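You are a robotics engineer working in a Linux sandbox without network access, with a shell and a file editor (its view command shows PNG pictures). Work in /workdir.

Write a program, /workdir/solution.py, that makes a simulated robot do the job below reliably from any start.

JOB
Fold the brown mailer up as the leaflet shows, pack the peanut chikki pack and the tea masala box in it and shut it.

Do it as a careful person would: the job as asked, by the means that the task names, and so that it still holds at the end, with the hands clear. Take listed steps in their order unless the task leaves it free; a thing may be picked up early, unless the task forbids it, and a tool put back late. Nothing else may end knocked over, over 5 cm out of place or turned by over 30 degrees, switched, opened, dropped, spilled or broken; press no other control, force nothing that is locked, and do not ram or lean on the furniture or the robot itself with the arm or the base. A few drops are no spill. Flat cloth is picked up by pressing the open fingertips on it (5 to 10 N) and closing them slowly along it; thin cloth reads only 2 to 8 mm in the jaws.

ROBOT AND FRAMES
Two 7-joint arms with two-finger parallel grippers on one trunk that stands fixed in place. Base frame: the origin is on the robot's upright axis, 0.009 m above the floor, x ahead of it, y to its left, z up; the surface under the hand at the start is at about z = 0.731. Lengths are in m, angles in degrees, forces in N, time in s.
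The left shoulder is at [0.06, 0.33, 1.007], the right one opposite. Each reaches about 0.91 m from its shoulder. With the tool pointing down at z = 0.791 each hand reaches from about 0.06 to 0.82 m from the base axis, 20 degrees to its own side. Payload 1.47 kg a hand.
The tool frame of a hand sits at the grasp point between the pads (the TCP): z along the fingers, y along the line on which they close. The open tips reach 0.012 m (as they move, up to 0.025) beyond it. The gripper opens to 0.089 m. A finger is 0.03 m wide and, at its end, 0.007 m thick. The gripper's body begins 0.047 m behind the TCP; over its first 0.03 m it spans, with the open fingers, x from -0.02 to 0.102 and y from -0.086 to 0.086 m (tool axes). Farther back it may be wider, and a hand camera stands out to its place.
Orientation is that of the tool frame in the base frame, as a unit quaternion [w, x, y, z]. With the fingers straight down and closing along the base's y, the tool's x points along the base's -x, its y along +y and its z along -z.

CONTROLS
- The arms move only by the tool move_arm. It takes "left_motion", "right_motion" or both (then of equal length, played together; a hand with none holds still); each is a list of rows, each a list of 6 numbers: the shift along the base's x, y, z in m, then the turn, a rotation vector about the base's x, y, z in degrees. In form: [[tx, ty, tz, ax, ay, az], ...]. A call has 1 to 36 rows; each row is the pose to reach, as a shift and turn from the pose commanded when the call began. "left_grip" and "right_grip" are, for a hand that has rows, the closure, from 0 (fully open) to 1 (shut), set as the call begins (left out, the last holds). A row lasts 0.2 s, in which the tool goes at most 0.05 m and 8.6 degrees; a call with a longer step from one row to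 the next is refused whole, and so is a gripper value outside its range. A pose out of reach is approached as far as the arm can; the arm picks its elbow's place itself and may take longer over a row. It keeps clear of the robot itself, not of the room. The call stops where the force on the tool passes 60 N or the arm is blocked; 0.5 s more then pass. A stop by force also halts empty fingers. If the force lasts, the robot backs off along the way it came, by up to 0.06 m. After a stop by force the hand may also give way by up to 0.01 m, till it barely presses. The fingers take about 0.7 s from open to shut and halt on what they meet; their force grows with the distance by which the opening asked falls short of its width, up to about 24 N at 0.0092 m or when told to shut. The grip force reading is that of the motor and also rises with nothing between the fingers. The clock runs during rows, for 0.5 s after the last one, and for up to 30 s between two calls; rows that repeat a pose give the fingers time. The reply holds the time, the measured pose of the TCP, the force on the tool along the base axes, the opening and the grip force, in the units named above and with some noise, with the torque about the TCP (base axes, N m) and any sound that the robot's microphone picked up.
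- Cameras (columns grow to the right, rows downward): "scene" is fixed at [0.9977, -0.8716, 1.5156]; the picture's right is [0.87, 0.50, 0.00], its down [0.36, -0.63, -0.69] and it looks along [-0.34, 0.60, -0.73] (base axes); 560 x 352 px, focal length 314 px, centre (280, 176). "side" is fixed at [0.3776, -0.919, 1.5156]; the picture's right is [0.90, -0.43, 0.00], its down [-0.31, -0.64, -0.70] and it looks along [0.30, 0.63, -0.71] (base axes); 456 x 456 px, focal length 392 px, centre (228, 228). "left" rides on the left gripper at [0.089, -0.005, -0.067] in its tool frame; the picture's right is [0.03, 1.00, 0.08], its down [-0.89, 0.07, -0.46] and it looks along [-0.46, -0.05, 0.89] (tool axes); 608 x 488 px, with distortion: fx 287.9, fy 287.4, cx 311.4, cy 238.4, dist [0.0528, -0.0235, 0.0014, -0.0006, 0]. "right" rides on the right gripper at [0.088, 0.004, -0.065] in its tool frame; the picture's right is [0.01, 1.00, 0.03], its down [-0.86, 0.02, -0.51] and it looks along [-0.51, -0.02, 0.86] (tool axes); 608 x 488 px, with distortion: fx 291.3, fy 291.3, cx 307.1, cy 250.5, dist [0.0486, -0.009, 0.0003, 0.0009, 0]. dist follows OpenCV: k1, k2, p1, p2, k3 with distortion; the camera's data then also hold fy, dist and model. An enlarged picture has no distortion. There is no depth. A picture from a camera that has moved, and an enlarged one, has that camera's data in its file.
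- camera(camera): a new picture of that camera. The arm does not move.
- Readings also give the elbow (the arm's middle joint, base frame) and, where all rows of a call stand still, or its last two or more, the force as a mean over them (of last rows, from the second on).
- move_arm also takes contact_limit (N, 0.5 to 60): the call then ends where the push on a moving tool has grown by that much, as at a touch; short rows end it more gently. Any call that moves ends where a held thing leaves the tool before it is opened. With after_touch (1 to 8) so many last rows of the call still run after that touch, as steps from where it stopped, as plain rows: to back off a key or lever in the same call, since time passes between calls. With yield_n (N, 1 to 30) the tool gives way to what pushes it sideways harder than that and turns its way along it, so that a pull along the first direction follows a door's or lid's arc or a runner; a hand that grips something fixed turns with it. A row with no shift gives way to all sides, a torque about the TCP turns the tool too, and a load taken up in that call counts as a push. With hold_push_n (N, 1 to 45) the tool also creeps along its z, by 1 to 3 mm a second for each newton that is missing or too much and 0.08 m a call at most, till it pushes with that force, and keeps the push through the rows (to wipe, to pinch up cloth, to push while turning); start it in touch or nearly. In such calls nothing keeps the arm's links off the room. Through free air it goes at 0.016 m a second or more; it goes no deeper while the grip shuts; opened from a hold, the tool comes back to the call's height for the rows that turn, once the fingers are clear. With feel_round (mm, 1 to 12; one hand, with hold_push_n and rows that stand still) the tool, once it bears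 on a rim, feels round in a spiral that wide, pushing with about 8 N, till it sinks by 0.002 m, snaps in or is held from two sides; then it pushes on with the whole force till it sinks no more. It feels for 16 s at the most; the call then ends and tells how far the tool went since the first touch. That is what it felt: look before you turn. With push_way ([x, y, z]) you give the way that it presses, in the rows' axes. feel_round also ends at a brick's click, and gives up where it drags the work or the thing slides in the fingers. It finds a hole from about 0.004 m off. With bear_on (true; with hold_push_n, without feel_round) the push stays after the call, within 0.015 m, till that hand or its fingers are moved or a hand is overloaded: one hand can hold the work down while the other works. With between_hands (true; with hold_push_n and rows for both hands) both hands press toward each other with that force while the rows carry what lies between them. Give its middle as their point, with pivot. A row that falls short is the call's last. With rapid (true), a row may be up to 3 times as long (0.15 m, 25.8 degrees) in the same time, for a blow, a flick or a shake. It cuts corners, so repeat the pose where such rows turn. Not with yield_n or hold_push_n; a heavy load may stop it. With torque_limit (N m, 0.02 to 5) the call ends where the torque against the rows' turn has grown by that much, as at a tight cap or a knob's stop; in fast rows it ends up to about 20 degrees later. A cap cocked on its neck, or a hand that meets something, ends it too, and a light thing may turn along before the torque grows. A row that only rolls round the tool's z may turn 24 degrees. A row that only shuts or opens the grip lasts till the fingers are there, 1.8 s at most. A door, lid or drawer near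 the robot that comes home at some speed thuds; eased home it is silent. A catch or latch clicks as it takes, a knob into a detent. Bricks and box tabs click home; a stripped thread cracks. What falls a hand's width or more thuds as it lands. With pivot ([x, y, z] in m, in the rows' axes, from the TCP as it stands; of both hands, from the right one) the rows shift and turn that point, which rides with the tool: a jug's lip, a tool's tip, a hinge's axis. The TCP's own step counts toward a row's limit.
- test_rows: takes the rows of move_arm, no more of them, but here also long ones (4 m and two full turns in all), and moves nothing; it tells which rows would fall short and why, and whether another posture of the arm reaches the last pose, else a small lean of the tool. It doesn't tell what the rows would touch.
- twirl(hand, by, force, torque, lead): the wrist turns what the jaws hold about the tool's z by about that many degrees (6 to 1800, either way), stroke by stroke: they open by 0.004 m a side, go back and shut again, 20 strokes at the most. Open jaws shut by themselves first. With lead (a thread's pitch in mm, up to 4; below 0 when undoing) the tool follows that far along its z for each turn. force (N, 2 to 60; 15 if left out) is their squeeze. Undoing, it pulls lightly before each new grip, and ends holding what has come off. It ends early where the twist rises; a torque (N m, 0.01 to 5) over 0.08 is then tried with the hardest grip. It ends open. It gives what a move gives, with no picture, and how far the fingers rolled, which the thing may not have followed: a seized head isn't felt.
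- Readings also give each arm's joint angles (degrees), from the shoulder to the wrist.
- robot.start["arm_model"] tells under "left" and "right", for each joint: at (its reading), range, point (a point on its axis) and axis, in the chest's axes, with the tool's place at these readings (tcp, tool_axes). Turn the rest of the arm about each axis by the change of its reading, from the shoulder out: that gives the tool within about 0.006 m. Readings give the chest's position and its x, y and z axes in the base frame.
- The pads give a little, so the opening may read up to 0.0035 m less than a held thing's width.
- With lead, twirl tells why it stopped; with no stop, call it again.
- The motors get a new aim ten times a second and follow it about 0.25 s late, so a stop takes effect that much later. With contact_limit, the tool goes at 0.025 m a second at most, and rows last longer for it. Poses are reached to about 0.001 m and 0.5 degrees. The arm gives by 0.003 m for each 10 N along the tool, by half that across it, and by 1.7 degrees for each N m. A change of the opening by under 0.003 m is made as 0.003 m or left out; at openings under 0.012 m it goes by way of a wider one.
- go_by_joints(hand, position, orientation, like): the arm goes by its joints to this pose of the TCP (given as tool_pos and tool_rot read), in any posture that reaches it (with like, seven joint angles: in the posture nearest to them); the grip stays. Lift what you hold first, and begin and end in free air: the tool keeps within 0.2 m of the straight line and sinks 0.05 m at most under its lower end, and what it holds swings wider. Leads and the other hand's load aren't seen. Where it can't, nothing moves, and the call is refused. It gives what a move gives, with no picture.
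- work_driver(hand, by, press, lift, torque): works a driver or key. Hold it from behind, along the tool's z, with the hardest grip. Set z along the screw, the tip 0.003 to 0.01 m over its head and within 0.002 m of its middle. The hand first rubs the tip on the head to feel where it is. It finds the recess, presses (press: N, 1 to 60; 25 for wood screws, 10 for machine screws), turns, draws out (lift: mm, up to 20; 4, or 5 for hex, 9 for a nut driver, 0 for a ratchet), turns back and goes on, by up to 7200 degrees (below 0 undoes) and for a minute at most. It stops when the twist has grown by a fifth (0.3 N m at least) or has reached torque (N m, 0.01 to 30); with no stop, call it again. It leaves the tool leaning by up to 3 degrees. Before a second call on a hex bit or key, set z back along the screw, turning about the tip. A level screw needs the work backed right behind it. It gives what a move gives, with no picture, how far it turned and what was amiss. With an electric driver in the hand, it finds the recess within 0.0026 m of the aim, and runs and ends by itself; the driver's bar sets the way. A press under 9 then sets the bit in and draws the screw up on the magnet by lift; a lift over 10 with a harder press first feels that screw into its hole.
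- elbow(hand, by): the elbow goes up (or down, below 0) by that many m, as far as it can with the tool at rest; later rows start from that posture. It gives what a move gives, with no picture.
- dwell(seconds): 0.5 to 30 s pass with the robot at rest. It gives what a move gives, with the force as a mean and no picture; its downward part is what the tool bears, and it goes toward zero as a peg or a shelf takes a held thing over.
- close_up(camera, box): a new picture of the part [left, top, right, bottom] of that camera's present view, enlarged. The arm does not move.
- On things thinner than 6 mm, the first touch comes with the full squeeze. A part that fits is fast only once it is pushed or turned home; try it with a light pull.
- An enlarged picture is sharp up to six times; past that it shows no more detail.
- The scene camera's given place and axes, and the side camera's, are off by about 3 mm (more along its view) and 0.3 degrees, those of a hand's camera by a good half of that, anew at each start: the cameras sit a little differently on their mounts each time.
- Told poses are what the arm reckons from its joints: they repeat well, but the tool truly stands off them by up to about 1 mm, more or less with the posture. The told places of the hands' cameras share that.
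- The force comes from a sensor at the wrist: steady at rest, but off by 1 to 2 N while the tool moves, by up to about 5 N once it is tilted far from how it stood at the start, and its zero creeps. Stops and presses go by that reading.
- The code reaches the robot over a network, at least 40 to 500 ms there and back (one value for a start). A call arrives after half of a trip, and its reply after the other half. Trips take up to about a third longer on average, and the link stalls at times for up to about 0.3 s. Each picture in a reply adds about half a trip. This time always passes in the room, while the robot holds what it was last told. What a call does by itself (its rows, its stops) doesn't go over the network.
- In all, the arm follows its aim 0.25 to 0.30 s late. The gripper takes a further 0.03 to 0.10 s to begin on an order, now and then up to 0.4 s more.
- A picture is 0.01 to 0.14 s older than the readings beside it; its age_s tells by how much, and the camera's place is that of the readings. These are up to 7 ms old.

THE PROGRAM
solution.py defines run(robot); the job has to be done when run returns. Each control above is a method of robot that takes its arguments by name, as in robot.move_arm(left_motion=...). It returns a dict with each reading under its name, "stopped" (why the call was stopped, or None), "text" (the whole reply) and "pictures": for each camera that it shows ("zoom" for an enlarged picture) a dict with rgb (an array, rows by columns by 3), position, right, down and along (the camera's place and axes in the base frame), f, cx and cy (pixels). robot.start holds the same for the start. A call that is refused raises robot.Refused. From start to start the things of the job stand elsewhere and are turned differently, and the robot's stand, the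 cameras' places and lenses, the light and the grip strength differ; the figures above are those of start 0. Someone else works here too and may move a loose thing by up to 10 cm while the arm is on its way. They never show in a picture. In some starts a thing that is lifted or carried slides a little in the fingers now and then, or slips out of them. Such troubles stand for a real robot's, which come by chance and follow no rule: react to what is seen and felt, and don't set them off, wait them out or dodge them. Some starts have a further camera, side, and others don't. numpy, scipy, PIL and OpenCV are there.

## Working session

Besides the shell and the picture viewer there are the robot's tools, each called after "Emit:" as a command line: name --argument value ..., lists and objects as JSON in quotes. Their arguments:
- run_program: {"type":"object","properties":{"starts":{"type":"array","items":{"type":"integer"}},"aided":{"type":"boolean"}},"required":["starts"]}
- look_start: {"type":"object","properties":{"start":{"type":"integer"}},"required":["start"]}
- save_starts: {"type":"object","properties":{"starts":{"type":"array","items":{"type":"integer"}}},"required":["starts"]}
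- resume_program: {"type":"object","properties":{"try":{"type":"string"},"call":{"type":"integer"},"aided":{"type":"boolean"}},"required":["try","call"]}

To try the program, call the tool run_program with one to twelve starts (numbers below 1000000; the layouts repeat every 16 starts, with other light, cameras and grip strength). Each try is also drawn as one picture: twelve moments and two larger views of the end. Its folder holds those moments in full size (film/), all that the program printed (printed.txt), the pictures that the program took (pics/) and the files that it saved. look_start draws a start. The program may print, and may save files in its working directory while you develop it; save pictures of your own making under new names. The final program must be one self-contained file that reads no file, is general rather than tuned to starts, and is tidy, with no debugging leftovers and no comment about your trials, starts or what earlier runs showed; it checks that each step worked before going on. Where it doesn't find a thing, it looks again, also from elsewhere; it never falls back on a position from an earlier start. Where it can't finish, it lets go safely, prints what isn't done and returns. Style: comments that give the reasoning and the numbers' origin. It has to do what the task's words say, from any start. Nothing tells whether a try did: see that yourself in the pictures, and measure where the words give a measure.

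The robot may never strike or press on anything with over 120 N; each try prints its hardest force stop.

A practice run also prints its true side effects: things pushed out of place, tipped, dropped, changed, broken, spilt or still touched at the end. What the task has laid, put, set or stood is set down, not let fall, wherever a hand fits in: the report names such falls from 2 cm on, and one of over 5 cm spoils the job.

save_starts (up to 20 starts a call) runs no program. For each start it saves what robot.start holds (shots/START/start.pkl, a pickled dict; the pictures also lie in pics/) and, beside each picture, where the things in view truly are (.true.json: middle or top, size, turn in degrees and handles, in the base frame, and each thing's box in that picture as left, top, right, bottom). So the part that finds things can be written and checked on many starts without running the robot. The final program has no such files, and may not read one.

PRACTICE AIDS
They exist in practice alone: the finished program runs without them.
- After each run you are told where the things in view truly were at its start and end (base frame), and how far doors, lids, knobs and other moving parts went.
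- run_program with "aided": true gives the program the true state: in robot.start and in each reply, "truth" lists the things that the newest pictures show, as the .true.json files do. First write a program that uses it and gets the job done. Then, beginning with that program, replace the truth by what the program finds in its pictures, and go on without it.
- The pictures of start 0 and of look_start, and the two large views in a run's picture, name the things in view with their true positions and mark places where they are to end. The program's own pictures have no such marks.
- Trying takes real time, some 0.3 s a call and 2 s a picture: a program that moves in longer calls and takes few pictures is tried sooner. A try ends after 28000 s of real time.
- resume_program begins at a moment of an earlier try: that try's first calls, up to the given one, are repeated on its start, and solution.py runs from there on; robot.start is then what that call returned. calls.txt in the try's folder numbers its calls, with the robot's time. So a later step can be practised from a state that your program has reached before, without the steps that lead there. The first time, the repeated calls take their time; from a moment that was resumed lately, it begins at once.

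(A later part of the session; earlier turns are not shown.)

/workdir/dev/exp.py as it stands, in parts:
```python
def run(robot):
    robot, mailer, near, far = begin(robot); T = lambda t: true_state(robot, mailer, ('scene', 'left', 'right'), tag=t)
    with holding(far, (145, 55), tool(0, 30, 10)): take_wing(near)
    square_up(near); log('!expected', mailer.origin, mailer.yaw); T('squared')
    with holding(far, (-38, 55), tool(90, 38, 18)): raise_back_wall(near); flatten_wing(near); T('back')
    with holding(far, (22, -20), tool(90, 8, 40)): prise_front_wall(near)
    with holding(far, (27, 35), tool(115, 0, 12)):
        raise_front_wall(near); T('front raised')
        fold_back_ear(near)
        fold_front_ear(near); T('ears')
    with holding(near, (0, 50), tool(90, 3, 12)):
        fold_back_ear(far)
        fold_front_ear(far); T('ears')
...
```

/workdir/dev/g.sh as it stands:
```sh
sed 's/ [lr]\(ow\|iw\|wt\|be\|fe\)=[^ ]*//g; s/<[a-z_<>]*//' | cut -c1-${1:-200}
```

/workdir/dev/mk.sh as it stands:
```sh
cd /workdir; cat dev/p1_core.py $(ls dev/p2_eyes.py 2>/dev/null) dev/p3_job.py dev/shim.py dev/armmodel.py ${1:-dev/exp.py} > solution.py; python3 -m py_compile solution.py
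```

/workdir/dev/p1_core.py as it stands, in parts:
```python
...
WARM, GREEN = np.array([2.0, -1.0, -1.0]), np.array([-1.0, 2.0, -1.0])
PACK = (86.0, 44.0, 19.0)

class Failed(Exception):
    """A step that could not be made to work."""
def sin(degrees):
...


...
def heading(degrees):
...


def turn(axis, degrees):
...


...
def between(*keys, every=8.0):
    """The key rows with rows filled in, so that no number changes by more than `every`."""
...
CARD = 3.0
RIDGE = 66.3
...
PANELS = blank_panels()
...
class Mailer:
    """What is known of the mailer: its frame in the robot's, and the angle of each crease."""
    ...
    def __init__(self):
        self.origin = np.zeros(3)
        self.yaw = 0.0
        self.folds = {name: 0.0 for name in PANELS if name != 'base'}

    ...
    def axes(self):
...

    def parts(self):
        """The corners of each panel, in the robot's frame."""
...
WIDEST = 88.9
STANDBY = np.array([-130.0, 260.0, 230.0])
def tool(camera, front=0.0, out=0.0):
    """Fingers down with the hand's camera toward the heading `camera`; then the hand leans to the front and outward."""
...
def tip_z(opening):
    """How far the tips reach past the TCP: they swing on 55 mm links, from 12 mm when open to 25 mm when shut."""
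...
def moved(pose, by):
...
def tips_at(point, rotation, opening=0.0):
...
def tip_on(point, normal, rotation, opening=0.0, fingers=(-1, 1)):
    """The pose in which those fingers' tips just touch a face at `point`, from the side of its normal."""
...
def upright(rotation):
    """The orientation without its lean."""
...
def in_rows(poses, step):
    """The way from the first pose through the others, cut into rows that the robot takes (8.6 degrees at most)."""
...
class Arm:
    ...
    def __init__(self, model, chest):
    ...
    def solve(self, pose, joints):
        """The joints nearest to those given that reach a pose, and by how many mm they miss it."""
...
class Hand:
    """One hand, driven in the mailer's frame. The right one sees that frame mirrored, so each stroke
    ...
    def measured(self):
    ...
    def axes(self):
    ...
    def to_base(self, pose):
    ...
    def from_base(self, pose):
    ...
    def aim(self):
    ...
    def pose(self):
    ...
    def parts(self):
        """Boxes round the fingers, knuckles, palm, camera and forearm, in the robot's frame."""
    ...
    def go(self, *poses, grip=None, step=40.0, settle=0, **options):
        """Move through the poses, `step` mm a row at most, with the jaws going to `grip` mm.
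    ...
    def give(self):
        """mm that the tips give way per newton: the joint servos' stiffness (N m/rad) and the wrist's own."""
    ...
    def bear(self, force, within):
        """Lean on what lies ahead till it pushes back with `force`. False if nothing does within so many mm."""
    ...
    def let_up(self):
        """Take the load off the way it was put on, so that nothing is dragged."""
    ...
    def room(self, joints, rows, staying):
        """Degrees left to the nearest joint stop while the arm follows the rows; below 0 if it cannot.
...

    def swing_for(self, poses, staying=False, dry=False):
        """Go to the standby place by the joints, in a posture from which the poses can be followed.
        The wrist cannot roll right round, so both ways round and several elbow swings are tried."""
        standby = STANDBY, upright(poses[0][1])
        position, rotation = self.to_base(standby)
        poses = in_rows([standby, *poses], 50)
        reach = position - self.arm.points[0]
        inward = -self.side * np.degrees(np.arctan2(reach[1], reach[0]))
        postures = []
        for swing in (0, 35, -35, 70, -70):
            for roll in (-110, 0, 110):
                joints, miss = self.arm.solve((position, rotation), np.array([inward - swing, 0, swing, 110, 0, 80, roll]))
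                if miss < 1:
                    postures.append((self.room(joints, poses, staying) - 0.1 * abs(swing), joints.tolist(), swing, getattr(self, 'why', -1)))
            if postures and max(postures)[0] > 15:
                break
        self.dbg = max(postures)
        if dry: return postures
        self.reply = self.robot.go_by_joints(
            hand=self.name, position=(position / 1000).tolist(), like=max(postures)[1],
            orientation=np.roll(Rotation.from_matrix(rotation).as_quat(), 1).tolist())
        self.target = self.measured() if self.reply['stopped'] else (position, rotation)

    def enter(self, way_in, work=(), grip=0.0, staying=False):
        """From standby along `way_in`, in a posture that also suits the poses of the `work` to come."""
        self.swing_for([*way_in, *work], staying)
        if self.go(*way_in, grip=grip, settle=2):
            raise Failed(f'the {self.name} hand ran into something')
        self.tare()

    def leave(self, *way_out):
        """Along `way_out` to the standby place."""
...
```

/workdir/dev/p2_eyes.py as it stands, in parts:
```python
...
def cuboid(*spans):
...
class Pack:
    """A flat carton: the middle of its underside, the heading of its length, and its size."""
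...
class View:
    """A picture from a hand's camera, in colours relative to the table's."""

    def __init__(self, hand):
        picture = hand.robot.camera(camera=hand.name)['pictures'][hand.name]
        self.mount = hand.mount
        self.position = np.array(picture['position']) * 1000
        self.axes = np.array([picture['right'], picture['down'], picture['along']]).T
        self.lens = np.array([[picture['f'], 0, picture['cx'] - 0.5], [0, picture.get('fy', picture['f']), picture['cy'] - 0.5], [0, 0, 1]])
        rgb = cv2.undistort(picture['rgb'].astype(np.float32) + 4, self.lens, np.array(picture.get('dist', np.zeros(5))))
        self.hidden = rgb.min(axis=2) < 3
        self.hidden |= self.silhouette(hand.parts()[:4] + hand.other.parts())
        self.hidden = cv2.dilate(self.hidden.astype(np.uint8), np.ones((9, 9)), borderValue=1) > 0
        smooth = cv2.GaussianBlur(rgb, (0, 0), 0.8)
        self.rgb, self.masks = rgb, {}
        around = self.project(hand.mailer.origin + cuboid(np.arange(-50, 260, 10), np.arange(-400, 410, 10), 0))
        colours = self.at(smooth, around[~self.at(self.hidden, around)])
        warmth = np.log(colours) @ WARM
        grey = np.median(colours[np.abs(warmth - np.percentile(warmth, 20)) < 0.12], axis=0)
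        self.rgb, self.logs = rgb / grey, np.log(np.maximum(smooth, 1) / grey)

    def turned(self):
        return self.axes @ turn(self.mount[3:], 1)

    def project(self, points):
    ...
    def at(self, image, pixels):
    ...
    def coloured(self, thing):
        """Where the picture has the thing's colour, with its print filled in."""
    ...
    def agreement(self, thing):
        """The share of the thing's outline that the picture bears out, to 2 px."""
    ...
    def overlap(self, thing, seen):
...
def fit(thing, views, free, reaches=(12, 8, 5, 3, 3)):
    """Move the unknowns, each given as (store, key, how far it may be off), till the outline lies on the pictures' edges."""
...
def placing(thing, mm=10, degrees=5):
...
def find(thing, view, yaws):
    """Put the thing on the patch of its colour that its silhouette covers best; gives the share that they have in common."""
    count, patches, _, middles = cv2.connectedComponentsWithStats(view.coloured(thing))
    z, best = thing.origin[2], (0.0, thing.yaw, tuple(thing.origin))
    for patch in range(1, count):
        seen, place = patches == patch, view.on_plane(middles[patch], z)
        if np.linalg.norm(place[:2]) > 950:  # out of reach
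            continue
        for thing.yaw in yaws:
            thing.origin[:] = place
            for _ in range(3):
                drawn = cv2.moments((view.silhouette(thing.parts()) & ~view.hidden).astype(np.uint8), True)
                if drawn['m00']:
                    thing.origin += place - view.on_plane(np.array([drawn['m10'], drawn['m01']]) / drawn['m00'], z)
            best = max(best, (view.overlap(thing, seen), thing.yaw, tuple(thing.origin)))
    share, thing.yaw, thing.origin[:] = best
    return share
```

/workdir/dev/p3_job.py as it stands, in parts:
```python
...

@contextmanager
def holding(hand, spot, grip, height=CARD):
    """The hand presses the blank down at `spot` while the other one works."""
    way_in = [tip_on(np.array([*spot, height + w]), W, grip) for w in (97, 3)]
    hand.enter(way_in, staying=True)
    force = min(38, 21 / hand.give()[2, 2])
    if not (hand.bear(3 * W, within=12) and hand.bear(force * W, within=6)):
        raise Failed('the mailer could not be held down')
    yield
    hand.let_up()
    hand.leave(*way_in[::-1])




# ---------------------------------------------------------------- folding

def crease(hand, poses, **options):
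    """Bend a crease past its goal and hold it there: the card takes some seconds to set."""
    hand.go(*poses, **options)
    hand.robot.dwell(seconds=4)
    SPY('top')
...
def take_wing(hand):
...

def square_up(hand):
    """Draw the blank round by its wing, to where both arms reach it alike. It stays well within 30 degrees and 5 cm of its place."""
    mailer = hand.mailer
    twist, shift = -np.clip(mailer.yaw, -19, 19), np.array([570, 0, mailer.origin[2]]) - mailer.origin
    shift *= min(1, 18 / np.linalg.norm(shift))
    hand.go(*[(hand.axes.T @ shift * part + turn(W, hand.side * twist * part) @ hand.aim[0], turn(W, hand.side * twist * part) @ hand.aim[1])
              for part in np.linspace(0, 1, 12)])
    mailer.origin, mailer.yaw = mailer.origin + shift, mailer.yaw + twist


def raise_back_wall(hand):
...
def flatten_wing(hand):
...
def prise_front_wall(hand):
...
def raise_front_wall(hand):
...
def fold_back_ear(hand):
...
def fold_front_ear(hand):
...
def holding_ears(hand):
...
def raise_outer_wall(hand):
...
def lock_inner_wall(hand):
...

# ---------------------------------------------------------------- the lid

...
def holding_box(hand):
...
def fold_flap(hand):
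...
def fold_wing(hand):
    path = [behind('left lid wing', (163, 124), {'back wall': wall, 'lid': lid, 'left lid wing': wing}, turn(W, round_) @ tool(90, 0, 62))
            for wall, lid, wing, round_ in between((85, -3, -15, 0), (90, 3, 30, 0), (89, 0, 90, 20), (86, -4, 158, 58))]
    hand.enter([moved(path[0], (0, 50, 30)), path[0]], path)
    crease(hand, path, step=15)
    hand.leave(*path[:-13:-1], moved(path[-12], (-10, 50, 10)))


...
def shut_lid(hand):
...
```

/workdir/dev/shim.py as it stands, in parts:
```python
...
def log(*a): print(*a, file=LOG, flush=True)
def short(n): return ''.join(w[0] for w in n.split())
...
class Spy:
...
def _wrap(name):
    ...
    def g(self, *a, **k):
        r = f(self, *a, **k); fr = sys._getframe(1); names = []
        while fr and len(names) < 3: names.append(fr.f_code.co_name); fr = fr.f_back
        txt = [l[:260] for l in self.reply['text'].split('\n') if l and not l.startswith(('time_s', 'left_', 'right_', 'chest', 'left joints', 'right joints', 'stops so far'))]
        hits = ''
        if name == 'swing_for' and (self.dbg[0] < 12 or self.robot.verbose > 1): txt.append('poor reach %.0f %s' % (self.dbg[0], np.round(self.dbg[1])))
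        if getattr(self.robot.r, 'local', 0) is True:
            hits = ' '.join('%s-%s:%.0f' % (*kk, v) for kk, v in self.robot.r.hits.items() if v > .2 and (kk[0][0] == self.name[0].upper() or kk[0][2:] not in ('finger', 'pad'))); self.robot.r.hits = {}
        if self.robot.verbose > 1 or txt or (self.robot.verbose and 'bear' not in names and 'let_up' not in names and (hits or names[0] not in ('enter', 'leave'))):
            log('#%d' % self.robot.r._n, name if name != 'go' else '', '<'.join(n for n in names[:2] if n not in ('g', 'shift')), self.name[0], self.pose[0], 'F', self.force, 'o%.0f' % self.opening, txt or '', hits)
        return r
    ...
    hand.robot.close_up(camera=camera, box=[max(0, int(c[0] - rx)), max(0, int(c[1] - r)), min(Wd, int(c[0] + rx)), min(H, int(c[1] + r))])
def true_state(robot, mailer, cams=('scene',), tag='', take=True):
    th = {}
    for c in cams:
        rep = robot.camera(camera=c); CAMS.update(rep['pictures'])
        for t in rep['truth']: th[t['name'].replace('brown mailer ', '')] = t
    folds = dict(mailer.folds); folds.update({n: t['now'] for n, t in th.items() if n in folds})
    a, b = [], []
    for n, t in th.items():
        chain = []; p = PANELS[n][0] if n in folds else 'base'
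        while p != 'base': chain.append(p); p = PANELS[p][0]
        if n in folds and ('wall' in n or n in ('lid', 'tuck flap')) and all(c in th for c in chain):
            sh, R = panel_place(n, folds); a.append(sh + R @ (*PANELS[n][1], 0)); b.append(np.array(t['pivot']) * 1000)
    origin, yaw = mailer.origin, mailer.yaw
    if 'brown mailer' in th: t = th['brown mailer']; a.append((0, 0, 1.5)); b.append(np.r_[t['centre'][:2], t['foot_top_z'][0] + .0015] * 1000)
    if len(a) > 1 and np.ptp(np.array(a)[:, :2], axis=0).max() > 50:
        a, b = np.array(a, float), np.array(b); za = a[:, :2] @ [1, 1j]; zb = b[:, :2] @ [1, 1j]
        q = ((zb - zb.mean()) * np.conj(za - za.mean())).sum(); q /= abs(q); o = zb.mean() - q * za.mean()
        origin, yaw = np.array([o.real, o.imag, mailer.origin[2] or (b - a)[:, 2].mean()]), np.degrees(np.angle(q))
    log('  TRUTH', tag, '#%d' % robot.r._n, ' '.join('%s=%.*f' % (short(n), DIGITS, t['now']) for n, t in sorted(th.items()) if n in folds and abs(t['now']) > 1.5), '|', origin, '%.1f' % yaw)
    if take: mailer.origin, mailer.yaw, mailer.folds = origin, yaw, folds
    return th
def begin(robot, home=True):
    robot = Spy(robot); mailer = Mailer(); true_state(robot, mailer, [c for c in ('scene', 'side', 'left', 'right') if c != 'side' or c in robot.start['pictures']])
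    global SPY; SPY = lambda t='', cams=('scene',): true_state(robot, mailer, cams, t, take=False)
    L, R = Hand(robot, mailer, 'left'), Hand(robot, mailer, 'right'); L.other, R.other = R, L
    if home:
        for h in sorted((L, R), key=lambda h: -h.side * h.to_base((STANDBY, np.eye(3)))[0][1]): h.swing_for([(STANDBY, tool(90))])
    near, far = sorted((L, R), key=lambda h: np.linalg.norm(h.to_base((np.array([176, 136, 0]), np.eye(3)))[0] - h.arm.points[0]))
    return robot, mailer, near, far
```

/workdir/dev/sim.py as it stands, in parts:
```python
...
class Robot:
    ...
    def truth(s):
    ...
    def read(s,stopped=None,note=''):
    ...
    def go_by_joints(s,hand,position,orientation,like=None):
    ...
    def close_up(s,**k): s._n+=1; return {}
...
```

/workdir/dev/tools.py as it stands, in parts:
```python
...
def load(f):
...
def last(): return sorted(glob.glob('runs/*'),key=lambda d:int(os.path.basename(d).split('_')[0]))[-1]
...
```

View /workdir/dev/a.png

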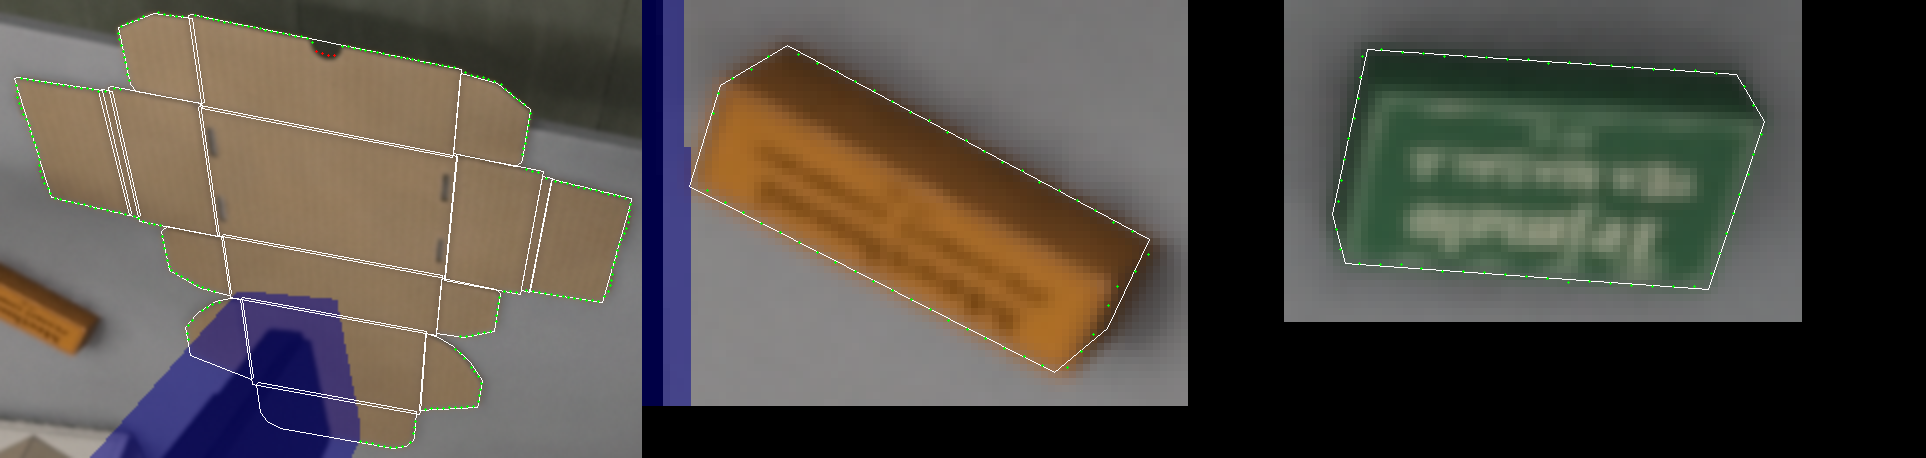

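```bash
cd /workdir; python3 - <<'E'
s=open('dev/p2_eyes.py').read()
s=s.replace('''    def __init__(self, hand):
        picture = hand.robot.camera(camera=hand.name)['pictures'][hand.name]
        self.mount = hand.mount
''','''    def __init__(self, hand, picture, grey=None):
        self.hand, self.mount, self.masks = hand, hand.mount, {}
''')
a=s.index("        self.rgb, self.masks = rgb, {}"); b=s.index("    def turned")
s=s[:a]+'''        if grey is None:
            around = self.project(hand.mailer.origin + cuboid(np.arange(-50, 260, 10), np.arange(-400, 410, 10), 0))
            colours = self.at(smooth, around[~self.at(self.hidden, around)])
            warmth = np.log(colours) @ WARM
            grey = np.median(colours[np.abs(warmth - np.percentile(warmth, 20)) < 0.12], axis=0)
        self.grey, self.rgb, self.logs = grey, rgb / grey, np.log(np.maximum(smooth, 1) / grey)

    def closer(self, thing):
        """An enlarged view of the thing."""
        pixels, size = self.project(np.vstack(thing.parts())), np.array(self.hidden.shape[::-1])
        half = size / 2 * np.clip(((np.ptp(pixels, axis=0) + 40) / size).max(), 0.25, 1)
        middle = np.clip((pixels.min(axis=0) + pixels.max(axis=0)) / 2, half, size - half)
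        reply = self.hand.robot.close_up(camera=self.hand.name, box=np.r_[middle - half, middle + half].astype(int).tolist())
        return View(self.hand, reply['pictures']['zoom'], self.grey)

'''+s[b:]
s=s.replace("        if np.linalg.norm(place[:2]) > 950:  # out of reach","        if not 400 < np.linalg.norm(place[:2]) < 950:")
s+='''

def look(hand, at, camera, aside):
    """A view of the place `at`, with the hand `aside` mm off toward the heading `camera`, between open fingers."""
    position = at + hand.mirror @ heading(camera) * aside + 330 * W
    hand.swing_to(hand.from_base((position, hand.mirror @ tool(camera) @ hand.mirror)))
    if hand.opening < WIDEST - 2:
        hand.go(hand.aim, grip=WIDEST)
    return View(hand, hand.robot.camera(camera=hand.name)['pictures'][hand.name])


def find_blank(hands):
    mailer = hands[0].mailer
    for place in ((620, 0), (620, 200), (720, 100)):
        for hand in hands:
            view = look(hand, hand.mirror @ (*place, TABLE), 115, 150)
            hand.leave()
            if find(mailer, view, range(-180, 180, 10)) > 0.7:
                fit(mailer, [view], [*placing(mailer, 30, 10), (mailer.origin, 2, 15)], (24, 16, 10, 6, 3))
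                if view.agreement(mailer) > 0.75:
                    return
            mailer.origin[:], mailer.yaw = (570, 0, TABLE), 0.0
    raise Failed('the flat mailer was not found')


def survey(hands):
    """Measure where the blank lies, and with it how each hand's camera sits on its mount."""
    mailer, toucher = hands[0].mailer, hands[1]
    for _ in range(3):
        find_blank(hands)
        views = []
        for hand in hands:
            views += [look(hand, mailer.origin + mailer.axes @ (60, 0, 0), camera, 130).closer(mailer) for camera in (-170, 10, 115)]
            hand.leave()
        mounts = [(hand.mount, k, slack) for hand in hands for k, slack in enumerate((0.5, 0.5, 0.8, 0.05, 0.05, 0.05))]
        fit(mailer, views, [*placing(mailer), (mailer.origin, 2, 10)], (12, 8))
        fit(mailer, views, placing(mailer) + mounts, (8, 5))
        if min(view.agreement(mailer) for view in views) > 0.7:
            way_in = [tip_on(np.array([0, 30, CARD + w]), W, tool(90)) for w in (97, 5)]
            toucher.enter(way_in)
            touched = toucher.shift(-12 * W, step=1, contact_limit=3) and toucher.bear(4 * W, within=4)
            height = toucher.pose[0][2] - tip_z(0) - CARD
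            toucher.leave(way_in[0])
            if touched:
                mailer.origin[2] += height
                fit(mailer, views, placing(mailer) + mounts, (5, 3, 3))
                return
    raise Failed('the mailer could not be measured')


def raised(mailer, name):
    return name != 'base' and (mailer.folds[name] != 0 or raised(mailer, PANELS[name][0]))


def see_mailer(hand, *doubtful):
    """Measure anew where the mailer stands and how far its creases are folded. The `doubtful` ones may be anywhere."""
    mailer = hand.mailer
    before = tuple(mailer.origin), mailer.yaw, dict(mailer.folds)
    free = placing(mailer) + [(mailer.folds, name, 2) for name in mailer.folds if raised(mailer, name)]
    for camera in (115, 70):
        view = look(hand, mailer.origin + 20 * U, camera, 160)
        for lost in (False, True):
            if lost:
                find(mailer, view, mailer.yaw + np.arange(-40, 41, 10))
            for name in doubtful:
                expected, scores = mailer.folds[name], []
                for mailer.folds[name] in np.arange(expected + 12, -7, -6):
                    scores.append((view.overlap(mailer, view.coloured(mailer) > 0) - 5e-5 * abs(mailer.folds[name] - expected), mailer.folds[name]))
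                mailer.folds[name] = max(scores)[1]
            fit(mailer, [view], free)
            if view.agreement(mailer) > 0.7:
                fit(mailer, [view.closer(mailer)], free, (5, 3))
                return
            mailer.origin[:], mailer.yaw = before[:2]
            mailer.folds.update(before[2])
    raise Failed('the mailer does not look as it should')


def see_pack(hand, pack):
    """Find the pack on the table, first round its last known place. Gives the hand on whose side it lies."""
    mailer = hand.mailer
    places = [(hand, pack.origin.copy())] * bool(pack.origin.any())
    places += [(seer, mailer.origin + seer.mirror @ place) for place in ((60, 310, 0), (170, 170, 0)) for seer in (hand, hand.other)]
    for seer, place in places:
        for _ in range(2):
            view = look(seer, place, -120, 100)
            pack.origin[2], pack.size[:] = mailer.origin[2], PACK
            if find(pack, view, range(0, 180, 15)) < 0.5:
                break
            free = placing(pack) + [(pack.size, k, slack) for k, slack in enumerate((10, 5, 2))]
            fit(pack, [view], free, (8, 5, 3))
            if not view.at(view.hidden, view.project(pack.parts()[0])).any():
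                view = view.closer(pack)
                fit(pack, [view], free, (10, 5, 3))
                if view.agreement(pack) > 0.7:
                    return seer
            place = pack.origin.copy()
        seer.leave()
    raise Failed(f'the {pack.name} was not found')
'''
open('dev/p2_eyes.py','w').write(s)

s=open('dev/p1_core.py').read()
a=s.index("    def swing_for"); b=s.index("    def enter")
s=s[:a]+'''    def swing_to(self, pose, poses=(), staying=False, dry=False):
        """Go to a pose high over the table by the joints, in a posture from which the `poses` can be followed.
        The wrist cannot roll right round, so both ways round and several elbow swings are tried."""
        position, rotation = self.to_base(pose)
        rows = in_rows([pose, pose, *poses], 50)
        reach = position - self.arm.points[0]
        inward = -self.side * np.degrees(np.arctan2(reach[1], reach[0]))
        postures = []
        for swing in (0, 35, -35, 70, -70):
            for roll in (-110, 0, 110):
                joints, miss = self.arm.solve((position, rotation), np.array([inward - swing, 0, swing, 110, 0, 80, roll]))
                if miss < 1:
                    postures.append((self.room(joints, rows, staying) - 0.1 * abs(swing), joints.tolist(), swing, getattr(self, 'why', -1)))
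            if postures and max(postures)[0] > 15:
                break
        self.dbg = max(postures)
        if dry: return postures
        goal = dict(hand=self.name, position=(position / 1000).tolist(), like=max(postures)[1],
                    orientation=np.roll(Rotation.from_matrix(rotation).as_quat(), 1).tolist())
        try:
            self.reply = self.robot.go_by_joints(**goal)
        except self.robot.Refused:
            self.go((pose[0], self.aim[1]))
            self.reply = self.robot.go_by_joints(**goal)
        self.target = self.measured() if self.reply['stopped'] else (position, rotation)

'''+s[b:]
s=s.replace("self.swing_for([*way_in, *work], staying)","self.swing_to((STANDBY, upright(way_in[0][1])), [*way_in, *work], staying)")
s=s.replace("        self.origin = np.zeros(3)\n        self.yaw","        self.origin = np.array([570.0, 0.0, TABLE])\n        self.yaw").replace("PACK = (","TABLE = 735.0\nPACK = (")
open('dev/p1_core.py','w').write(s)

s=open('dev/p3_job.py').read()
a=s.index("@contextmanager\ndef holding("); b=s.index("# ---------------------------------------------------------------- folding")
s=s[:a]+'''@contextmanager
def holding(hand, spot, grip, height=CARD, force=38, seen=True):
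    """The hand presses the blank down at `spot` while the other one works."""
    way_in = [tip_on(np.array([*spot, height + w]), W, grip) for w in (97, 3)]
    for _ in range(3):
        hand.enter(way_in, staying=True)
        held = hand.bear(3 * W, within=12) and hand.bear(min(force, 21 / hand.give()[2, 2]) * W, within=6)
        if seen:
            see_mailer(hand.other)
        if held and np.linalg.norm(hand.pose[0] - way_in[1][0]) < 12:
            break
        hand.let_up()
        hand.leave(moved(hand.aim, 100 * W))
    else:
        raise Failed('the mailer could not be held down')
    yield
    hand.let_up()
    hand.leave(*way_in[::-1])


'''+s[b:]
s=s.replace("    mailer.origin, mailer.yaw = mailer.origin + shift, mailer.yaw + twist","    mailer.origin += shift\n    mailer.yaw += twist")
s=s.replace('''def square_up(hand):''','''def squaring(mailer):
    shift = np.array([570, 0, mailer.origin[2]]) - mailer.origin
    return shift * 18 / max(np.linalg.norm(shift), 18), -np.clip(mailer.yaw, -19, 19)


def square_up(hand):''').replace('''    twist, shift = -np.clip(mailer.yaw, -19, 19), np.array([570, 0, mailer.origin[2]]) - mailer.origin
    shift *= min(1, 18 / np.linalg.norm(shift))
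''','''    shift, twist = squaring(mailer)
''').replace("(86, -4, 158, 58)","(86, -4, 148, 52)")
s=s.replace("# ---------------------------------------------------------------- the lid",'''# ---------------------------------------------------------------- the packs

def holding_pack(place, rotation, pack):
    """The pose that holds the pack with the middle of its underside at `place`, turned by `rotation` from along u."""
    return tips_at(place + rotation @ (2, 0, 6), rotation @ tool(180, 15), pack.size[1])


def where_is(hand, pack):
    """The pack's place as the hand sees it, and the heading of the end over which its camera has more room."""
    place = hand.axes.T @ (pack.origin - hand.mailer.origin)
    inward = (hand.side * (pack.yaw - hand.mailer.yaw) + 160) % 180 - 160
    camera = place + 115 * heading(inward)
    return place, inward + 180 * (camera[1] < 150 and -80 < camera[0] < 90 and inward < -35)


def pick_up(hand, pack, way):
    place, end = where_is(hand, pack)
    grasp = holding_pack(place, turn(W, end + 180), pack)
    hand.enter([moved(grasp, 150 * W), moved(grasp, (pack.size[2] + 4) * W)], [grasp, *way], grip=pack.size[1] + 30)
    if not hand.go(grasp, contact_limit=5):
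        hand.go(grasp, grip=pack.size[1] - 5, settle=3)
        SPY('gripped')
        hand.carrying = hand.opening > pack.size[1] - 4.3
    if not hand.carrying:
        hand.go(hand.aim, grip=pack.size[1] + 30)
        hand.leave(moved(grasp, 150 * W))
    return hand.carrying


def let_go(hand, pack):
    hand.carrying = False
    hand.go(hand.aim, grip=pack.size[1] + 6, settle=2)
    hand.leave(moved(hand.aim, -90 * hand.aim[1][:, 2]), moved(hand.aim, (-60, 30, 150)))


def in_the_way(corners):
    u, v = corners[:, 0], np.abs(corners[:, 1])
    return np.any((v < 250) | (v < 330) & (-65 < u) & (u < 45))


def clear_away(hand, pack):
    """Move the pack just out of the room that the blank and the hands need on the table."""
    for _ in range(5):
        hand = see_pack(hand, pack)
        (place, end), (shift, twist) = where_is(hand, pack), squaring(hand.mailer)
        rotation = turn(W, end + 180)
        rim = cuboid(np.linspace(-0.5, 0.5, 5), (-0.5, 0.5), 0) * pack.size @ rotation.T

        def squared(points):
            return (points - hand.axes.T @ shift) @ turn(W, hand.side * twist)

        if not in_the_way(squared(place + rim)) and (place + rim)[:, 1].min() > 225:
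            return hand
        spots = [spot for spot in cuboid(np.arange(-100, 300, 10), np.arange(200, 420, 10), 0)
                 if squared(spot)[0] > 0 and not in_the_way(squared(spot + 1.25 * rim)) and (spot + rim)[:, 1].min() > 232]
        spot = min(spots, key=lambda spot: np.linalg.norm(spot - place) + np.linalg.norm(spot))
        way = [holding_pack(point, rotation, pack) for point in (place + 10 * W, spot + 10 * W, spot + W / 2)]
        if pick_up(hand, pack, way):
            hand.go(*way, contact_limit=6)
            let_go(hand, pack)
            pack.origin[:] = hand.mailer.origin + hand.axes @ spot
    raise Failed(f'the {pack.name} could not be moved aside')


def pack_in(hand, pack, v):
    """Lay the pack on the floor of the box at `v`, its end against the back wall."""
    for _ in range(5):
        see_mailer(hand)
        hand = see_pack(hand, pack)
        place, end = where_is(hand, pack)
        u, across, tilt, beside = 52.5 - pack.size[0] / 2, hand.side * v, turn(U, 9 * np.sign(hand.side * v)), np.array([0, 285, 20])
        way = [holding_pack(place + 20 * W, turn(W, end + 180), pack)]
        way += [holding_pack(beside, turn(W, angle), pack) for angle, in between([end + 180], [0])]
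        way += [holding_pack(point, tilt, pack) for point in ((u - 25, 170, 25), (u - 25, 150, 85), (u - 12, across, 85), (u, across, 76))]
        down = holding_pack((u + 1, across, CARD + pack.size[1] / 2 * sin(9) + 0.5), tilt, pack)
        if pick_up(hand, pack, [*way, down]):
            stopped = hand.go(*way) or hand.go(moved(down, 12 * W), moved(down, 3 * U), contact_limit=4)
            SPY('down')
            let_go(hand, pack)
            return


# ---------------------------------------------------------------- the lid''')
open('dev/p3_job.py','w').write(s)

s=open('dev/shim.py').read()
s=s.replace("'swing_for'","'swing_to'")
a=s.index("def begin")
s=s[:a]+'''import pickle, copy, time
REC = []; LOCAL = False; TRUE = Mailer(); TRUE.origin[2] = 0; THINGS = {}; OVERRIDE = True
_view = View.__init__
def _vi(self, hand, picture, grey=None):
    _view(self, hand, picture, grey)
    keep = lambda h: {k: v for k, v in h.reply.items() if k.startswith(h.name)}
    REC.append(dict(n=hand.robot.r._n, hand=hand.name, picture={k: v for k, v in picture.items() if k != 'rgb'}, zoom=grey is not None, reply={**keep(hand), **keep(hand.other)}, mount=hand.mount.copy(),
                    origin=hand.mailer.origin.copy(), yaw=hand.mailer.yaw, folds=dict(hand.mailer.folds), by=[f.function for f in __import__('inspect').stack(0)[1:6]], truth=hand.robot.last.get('truth')))
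    pickle.dump(REC, open('rec.pkl', 'wb'))
View.__init__ = _vi
def _keep(name):
    def f(s, **k): s.last = getattr(s.r, name)(**k); return s.last
    setattr(Spy, name, f)
_keep('camera'); _keep('close_up')
def _seen(f):
    def g(hand, *a):
        h = hand[0] if f.__name__ == 'survey' else hand; m = h.mailer; err = None; t0 = time.time(); n0 = len(REC); r = h
        if not LOCAL:
            try: r = f(hand, *a)
            except Failed as e: err = e
        elif f.__name__ == 'see_mailer': h.swing_to(h.from_base((m.origin + 20 * U + h.mirror @ heading(115) * 160 + 330 * W, h.mirror @ tool(115) @ h.mirror))); h.go(h.aim, grip=WIDEST)
        th = {t['name'].replace('brown mailer ', ''): t for x in REC[n0:] for t in x['truth'] or ()} if not LOCAL else {t['name'].replace('brown mailer ', ''): t for t in h.robot.truth()}
        if f.__name__ == 'see_pack':
            p = a[0]; t = th.get(p.name)
            if t and LOCAL: p.origin[:], p.yaw, p.size[:] = (*np.array(t['centre'][:2]) * 1000, m.origin[2]), t['yaw'], np.array(t['size']) * 1000; r = h if (h.axes.T @ (p.origin - m.origin))[1] > 0 else h.other
            log('  PACK', p.name[0], '#%d' % h.robot.r._n, m.axes.T @ (p.origin - m.origin), '%.0f' % (p.yaw - m.yaw), p.size, *(['err', p.origin[:2] - np.array(t['centre'][:2]) * 1000, '%.1f' % ((p.yaw - t['yaw'] + 90) % 180 - 90), p.size - np.array(t['size']) * 1000] if t else []), err or '')
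        else:
            if th: TRUE.folds = dict(m.folds); true_state(h.robot, TRUE, (), th=th, quiet=True)
            if LOCAL: m.origin[:], m.yaw = TRUE.origin, TRUE.yaw; m.folds.update({n: x if abs(x) > 1 else 0. for n, x in TRUE.folds.items()})
            d = m.axes.T @ (m.origin - TRUE.origin); bad = {n: m.folds[n] - x for n, x in TRUE.folds.items() if abs(m.folds[n] - x) > 2.5} if th else {}
            log('  SEEN', '#%d' % h.robot.r._n, ' '.join('%s=%.0f%s' % (short(n), x, '(%+.0f)' % bad[n] if n in bad else '') for n, x in sorted(m.folds.items()) if abs(x) > 1.5 or n in bad), '|', m.origin, '%.1f' % m.yaw,
                *(['err', d, '%.1f' % (m.yaw - TRUE.yaw)] if th and not LOCAL else []), err or '', *([hand[0].mount, hand[1].mount] if f.__name__ == 'survey' else []))
            if th and OVERRIDE and (err or np.abs(d).max() > 3 or max(map(abs, [0, *bad.values()])) > 10):
                log('  !override'); err = None; m.origin[:2], m.yaw = TRUE.origin[:2], TRUE.yaw; m.folds.update({n: x if abs(x) > 1 else 0. for n, x in TRUE.folds.items()})
        if err: raise err
        return r
    return g
survey, see_mailer, see_pack = map(_seen, (survey, see_mailer, see_pack))
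SPY = lambda *a: 0
def begin(robot):
    global SPY, LOCAL
    LOCAL = getattr(robot, 'local', 0) is True and not getattr(robot, 'eyes', 0); robot = Spy(robot); mailer = Mailer()
    if getattr(robot.r, 'local', 0) is True: SPY = lambda t='', cams=('scene',): true_state(robot, mailer, ('scene',), t, take=False)
    L, R = Hand(robot, mailer, 'left'), Hand(robot, mailer, 'right'); L.other, R.other = R, L
    return robot, mailer, (L, R)
'''
s=s.replace("tag='', take=True):\n    th = {}","tag='', take=True, th=(), quiet=False):\n    th = dict(th)").replace("    log('  TRUTH'","    if not quiet: log('  TRUTH'")
open('dev/shim.py','w').write(s)
open('dev/exp.py','w').write('''def did(hand, **rest):
    rest = {(name if name in PANELS else f'{hand.name} {name}'): angle for name, angle in ((key.replace('_', ' '), float(a)) for key, a in rest.items())}
    hand.mailer.folds.update(rest); see_mailer(hand, *rest)
def run(robot):
    robot, mailer, hands = begin(robot)
    for hand in sorted(hands, key=lambda hand: hand.pose[0][1]): hand.go((np.array([*hand.aim[0][:2], 330]), hand.aim[1]), (STANDBY + 100 * W, hand.aim[1]))
    survey(hands)
    near, far = sorted(hands, key=lambda h: np.linalg.norm(h.to_base((np.array([176, 136, 0]), np.eye(3)))[0] - h.arm.points[0]))
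    packs = Pack('peanut chikki pack', WARM, 1.25), Pack('tea masala box', GREEN, 0.4)
    sides = [clear_away(near, packs[0])]; sides += [clear_away(sides[0].other, packs[1])]
    with holding(far, (145, 55), tool(0, 30, 10)): take_wing(near)
    square_up(near)
    with holding(far, (-38, 55), tool(90, 38, 18), seen=False):
        raise_back_wall(near); did(near, back_wall=70, lid_wing=25)
        flatten_wing(near); did(near, lid_wing=1)
    with holding(far, (22, -20), tool(90, 8, 40)): prise_front_wall(near)
    with holding(far, (27, 35), tool(115, 0, 12), seen=False):
        raise_front_wall(near); did(near, front_wall=74)
        fold_back_ear(near); did(near, back_ear=90)
        fold_front_ear(near); did(near, front_ear=90)
    with holding(near, (0, 50), tool(90, 3, 12)):
        fold_back_ear(far); did(far, back_ear=90)
        fold_front_ear(far); did(far, front_ear=90)
        raise_outer_wall(far); did(far, outer_wall=55, wall_top=32, inner_wall=15)
    with holding_ears(near): did(far, front_wall=85, back_wall=85); lock_inner_wall(far); did(far, outer_wall=89.6, wall_top=87, inner_wall=92.7)
    with holding(far, (0, 50), tool(90, 3, 12)):
        raise_outer_wall(near); did(near, outer_wall=55, wall_top=32, inner_wall=15)
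        lock_inner_wall(near); did(near, outer_wall=89.6, wall_top=87, inner_wall=92.7)
    for pack, hand, v in zip(packs, sides, (-35, 35)):
        hand.other.leave(); pack_in(hand, pack, v * sides[0].side)
        if not LOCAL: look(hand, mailer.origin, -170, -10).closer(mailer); hand.leave()
    see_mailer(near)
    with holding_box(far):
        see_mailer(near)
        fold_flap(near); did(near, tuck_flap=64)
        fold_wing(near); did(near, lid_wing=90)
    with holding_box(near):
        see_mailer(far)
        fold_wing(far); did(far, lid_wing=90)
    with holding(near, (0, 91), tool(0, 10, 45), RIDGE, 22): shut_lid(far); did(far, lid=91, tuck_flap=89)
''')
E
sed -i 's/if .TRUTH. in l: last/if "TRUTH" in l or "SEEN" in l: last/; s/swing_for/swing_to/' dev/sum.py
sh dev/mk.sh; time sh dev/all.sh "12 5"; grep -E "PACK|pack|let_go|pick" /tmp/out5.txt | sh dev/g.sh 170
```

```text
12 373 bw=82 fw=85 llw=87 lwt=81 l=49 rlw=87 rwt=81 tf=61 | [644.3 -14.2 736. ] -0.5
      #193 lock_inner_wall L.wrist-right fore:7
      #357 shut_lid stopped force
5 375 bw=82 fw=82 llw=78 lwt=81 l=13 rlw=78 rwt=81 tf=63 | [619.9  -9.1 750. ] -13.1
      #352 enter<shut_lid poor reach -169
      #353 enter<shut_lid out of reach row 10 by 11
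      #354 shut_lid out of reach row 3 by 3
      #357 shut_lid stopped force
      #361 shut_lid stopped force
  PACK p #2 [ 147.5 -183.9    0. ] 99 [83. 39. 18.] err [0. 0.] 0.0 [0. 0. 0.]
#5  pick_up r [146.9 179.7  29.2] F [0. 0. 0.] o69
#6  pick_up r [146.9 179.7  29.2] F [ 0. -0. -0.] o39  R.pad-pcp:4
#9  let_go r [159.3 275.8  29.7] F [0. 0. 0.] o45  R.pad-pcp:2
  PACK p #10 [ 159.8 -280.1    0. ] 99 [83. 39. 18.] err [0. 0.] 0.0 [0. 0. 0.]
  PACK t #10 [-157.6  191.3    0. ] 113 [84. 47. 22.] err [0. 0.] 0.0 [0. 0. 0.]
#13  pick_up l [-156.1  187.7   28.3] F [0. 0. 0.] o77
#14  pick_up l [-156.1  187.7   28.2] F [ 0.   0.  -0.1] o47  L.pad-tmb:4
#17  let_go l [-48.5 316.3  28.8] F [0. 0. 0.] o53  L.pad-tmb:2
  PACK t #18 [-50.2 319.9   0. ] 113 [84. 47. 22.] err [0. 0.] 0.0 [0. 0. 0.]
#267 swing_to pack_in r [-36.9 148.1 330. ] F [0. 0. 0.] o89
#268  pack_in r [-36.9 148.1 330. ] F [0. 0. 0.] o89
  PACK p #268 [  64.4 -323.2    0. ] 78 [83. 39. 18.] err [0. 0.] 0.0 [0. 0. 0.]
#271  pick_up r [ 65.3 319.   29.2] F [0. 0. 0.] o69
#272  pick_up r [ 65.3 319.   29.2] F [ 0. -0. -0.] o39  R.pad-pcp:4
#274  pack_in r [  6.7 -30.3 104.3] F [ 0.  -0.  -0.6] o39  R.pad-pcp:4
#275  pack_in r [ 10.6 -30.3  34.9] F [-0.2  0.1 -0.5] o39  R.pad-pcp:4
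#277  let_go r [ 10.8 -30.4  35.4] F [0. 0. 0.] o45  R.pad-pcp:2
#280 swing_to pack_in l [-57.8 141.3 330. ] F [0. 0. 0.] o-0
#281  pack_in l [-57.8 141.3 330. ] F [0. 0. 0.] o88
  PACK t #281 [ 76.2 312.9   0. ] 93 [84. 47. 22.] err [0. 0.] 0.0 [0. 0. 0.]
#284  pick_up l [ 76.3 308.9  28.3] F [0. 0. 0.] o77
#285  pick_up l [ 76.3 308.9  28.2] F [ 0.  -0.  -0.1] o47  L.pad-tmb:4
#287  pack_in l [  6.4 -30.5 103.4] F [ 0.  -0.  -0.6] o47  L.pad-tmb:4
#288  pack_in l [ 10.2 -30.5  34.7] F [-0.5  0.1 -0.3] o47  L.pad-tmb:4
#290  let_go l [ 10.5 -30.6  35.1] F [0. 0. 0.] o53  L.pad-tmb:2
real	1m9.658s
user	2m12.996s
sys	0m0.401s
```

```bash
cd /workdir; for s in 12 5; do tail -22 /tmp/out$s.txt | head -14| sh dev/g.sh 170; done; cat > dev/reach.py <<'E'
"reach.py 'expr giving poses' ... : planner score on all layouts (squared), both hands"
import sys,pickle; sys.path.insert(0,'/workdir/dev')
import sim, os
G={}; exec(''.join(open('/workdir/dev/'+f).read() for f in ('p1_core.py','p2_eyes.py','p3_job.py') if os.path.exists('/workdir/dev/'+f)),G); globals().update({k:v for k,v in G.items() if k[0]!='_'})
class R: pass
WHY=['q%d'%i for i in range(1,8)]*2+['race','elb','miss','']
for e in sys.argv[1:]:
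    poses=eval(e); print(e[-90:])
    for h in ('left','right'):
        out=[]
        for s,(x,y,yaw) in enumerate(((570,0,0),(560,100,0),(595,-57,0),(587,32,-25),(588,-48,-17),(590,-57,8),(565,100,-6))):
            r=R(); r.start=pickle.load(open('/workdir/shots/0/start.pkl','rb')); m=Mailer(); m.origin=np.r_[x,y,740.]; m.yaw=yaw
            H=Hand(r,m,h); H.other=O=Hand(r,m,'left' if h=='right' else 'right'); O.reply=dict(r.start); O.reply[O.name+'_joint angles']=[-90,0,0,110,0,80,0]; p=max(H.swing_to((STANDBY,upright(poses[0][1])),poses,e.endswith('#s'),True)); out.append('%.0f%s'%(p[0],'(%s)'%(WHY[p[3]]) if p[0]<14 else ''))
        print('  ',h[0],' '.join(out))
E
```

```text
#349 swing_to holding r [-45.6 145.7 330. ] F [0. 0. 0.] o89
#350  holding r [-45.6 145.7 330. ] F [0. 0. 0.] o89
  SEEN #350 bw=82 fw=88 llw=77 rlw=78 tf=58 | [589.3 -10.  736. ] -1.1
#352  enter r [ 54.2  -0.1 218.5] F [0. 0. 0.] o38  R.pad-tf:1
#353  shut_lid r [ -6.7  -0.7 179.8] F [-8.6  7.3 33.5] o42  R.pad-tf:6 R.finger-tf:38
  TRUTH wings in #354 bw=81 fw=88 llw=81 l=27 rlw=81 tf=63 | [589.4 -10.  736. ] -1.0
#357  shut_lid r [-17.1  -3.3 159. ] F [-10.3   6.3  17. ] o44 [' stopped force']
  TRUTH tucked #358 bw=80 fw=85 llw=86 l=45 rlw=86 tf=57 | [609.2  -8.1 736. ] 1.1
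#359  shut_lid r [-42.6  -0.3  90.4] F [-0.4  0.   1.2] o38  R.pad-tf:21 R.finger-tf:37
  TRUTH entered #360 bw=81 fw=84 llw=88 l=75 rlw=87 tf=66 | [637.7 -13.1 736. ] -0.3
#361  shut_lid r [-46.6  -0.1  84.6] F [-0.4  0.3  1.3] o54  R.finger-tf:2
#362  shut_lid r [-51.   -0.7  64.9] F [-2.3  0.8  4.9] o54  R.finger-tf:8
  TRUTH down #363 bw=81 fw=86 llw=88 l=77 rlw=87 tf=74 | [643.1 -13.8 736. ] -0.5
#364  shut_lid r [-60.8  -0.  121.9] F [0. 0. 0.] o54  R.finger-tf:2
  SEEN #351 bw=82 fw=88 llw=78 rlw=77 tf=58 | [606.2  -8.5 750. ] -3.5
#352 swing_to enter l [-129.9  260.   230. ] F [0. 0. 0.] o89 ['poor reach -169 [  9.  -6.  -0. 122.  -0.  65.  96.]']
#353  enter l [ 45.4   4.3 215. ] F [0. 0. 0.] o38 ['left hand out of reach row 10 by 11 q [ 29.  64.   2.  18.  -0. 100. 116.]']
#354  shut_lid l [ -6.2   1.3 180.3] F [-7.1  8.  28.6] o42 ['left hand out of reach row 3 by 3 q [ 29.  62.   2.  26.  -0.  94. 116.]'] L.finger-tf:34 L.pad-tf:6
  TRUTH wings in #355 bw=81 fw=88 llw=80 l=26 rlw=80 tf=63 | [606.3  -8.5 750. ] -3.5
#357  shut_lid l [ -1.1   1.  180.4] F [-6.   8.2 23.1] o43 [' stopped force']
  TRUTH tucked #358 bw=81 fw=87 llw=79 l=24 rlw=80 tf=68 | [606.4  -8.6 750. ] -3.5
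#361  shut_lid l [ -8.2  -1.1 167.7] F [-9.2  9.6 23.2] o46 [' stopped force']
  TRUTH entered #362 bw=80 fw=86 llw=83 l=30 rlw=83 tf=78 | [610.9  -9.8 750. ] -4.8
#363  shut_lid l [-49.7  -2.6  76.1] F [0. 0. 0.] o54  L.finger-tf:39 L.pad-tf:5
#364  shut_lid l [-53.8  -2.6  54.4] F [0. 0. 0.] o54
  TRUTH down #365 bw=81 fw=82 llw=79 l=13 rlw=79 tf=64 | [624.8 -10.3 750. ] -12.8
#366  shut_lid l [-63.8  -2.6 114.3] F [0. 0. 0.] o54
  TRUTH free #367 bw=81 fw=82 llw=79 l=13 rlw=79 tf=64 | [624.8 -10.3 750. ] -12.8
```

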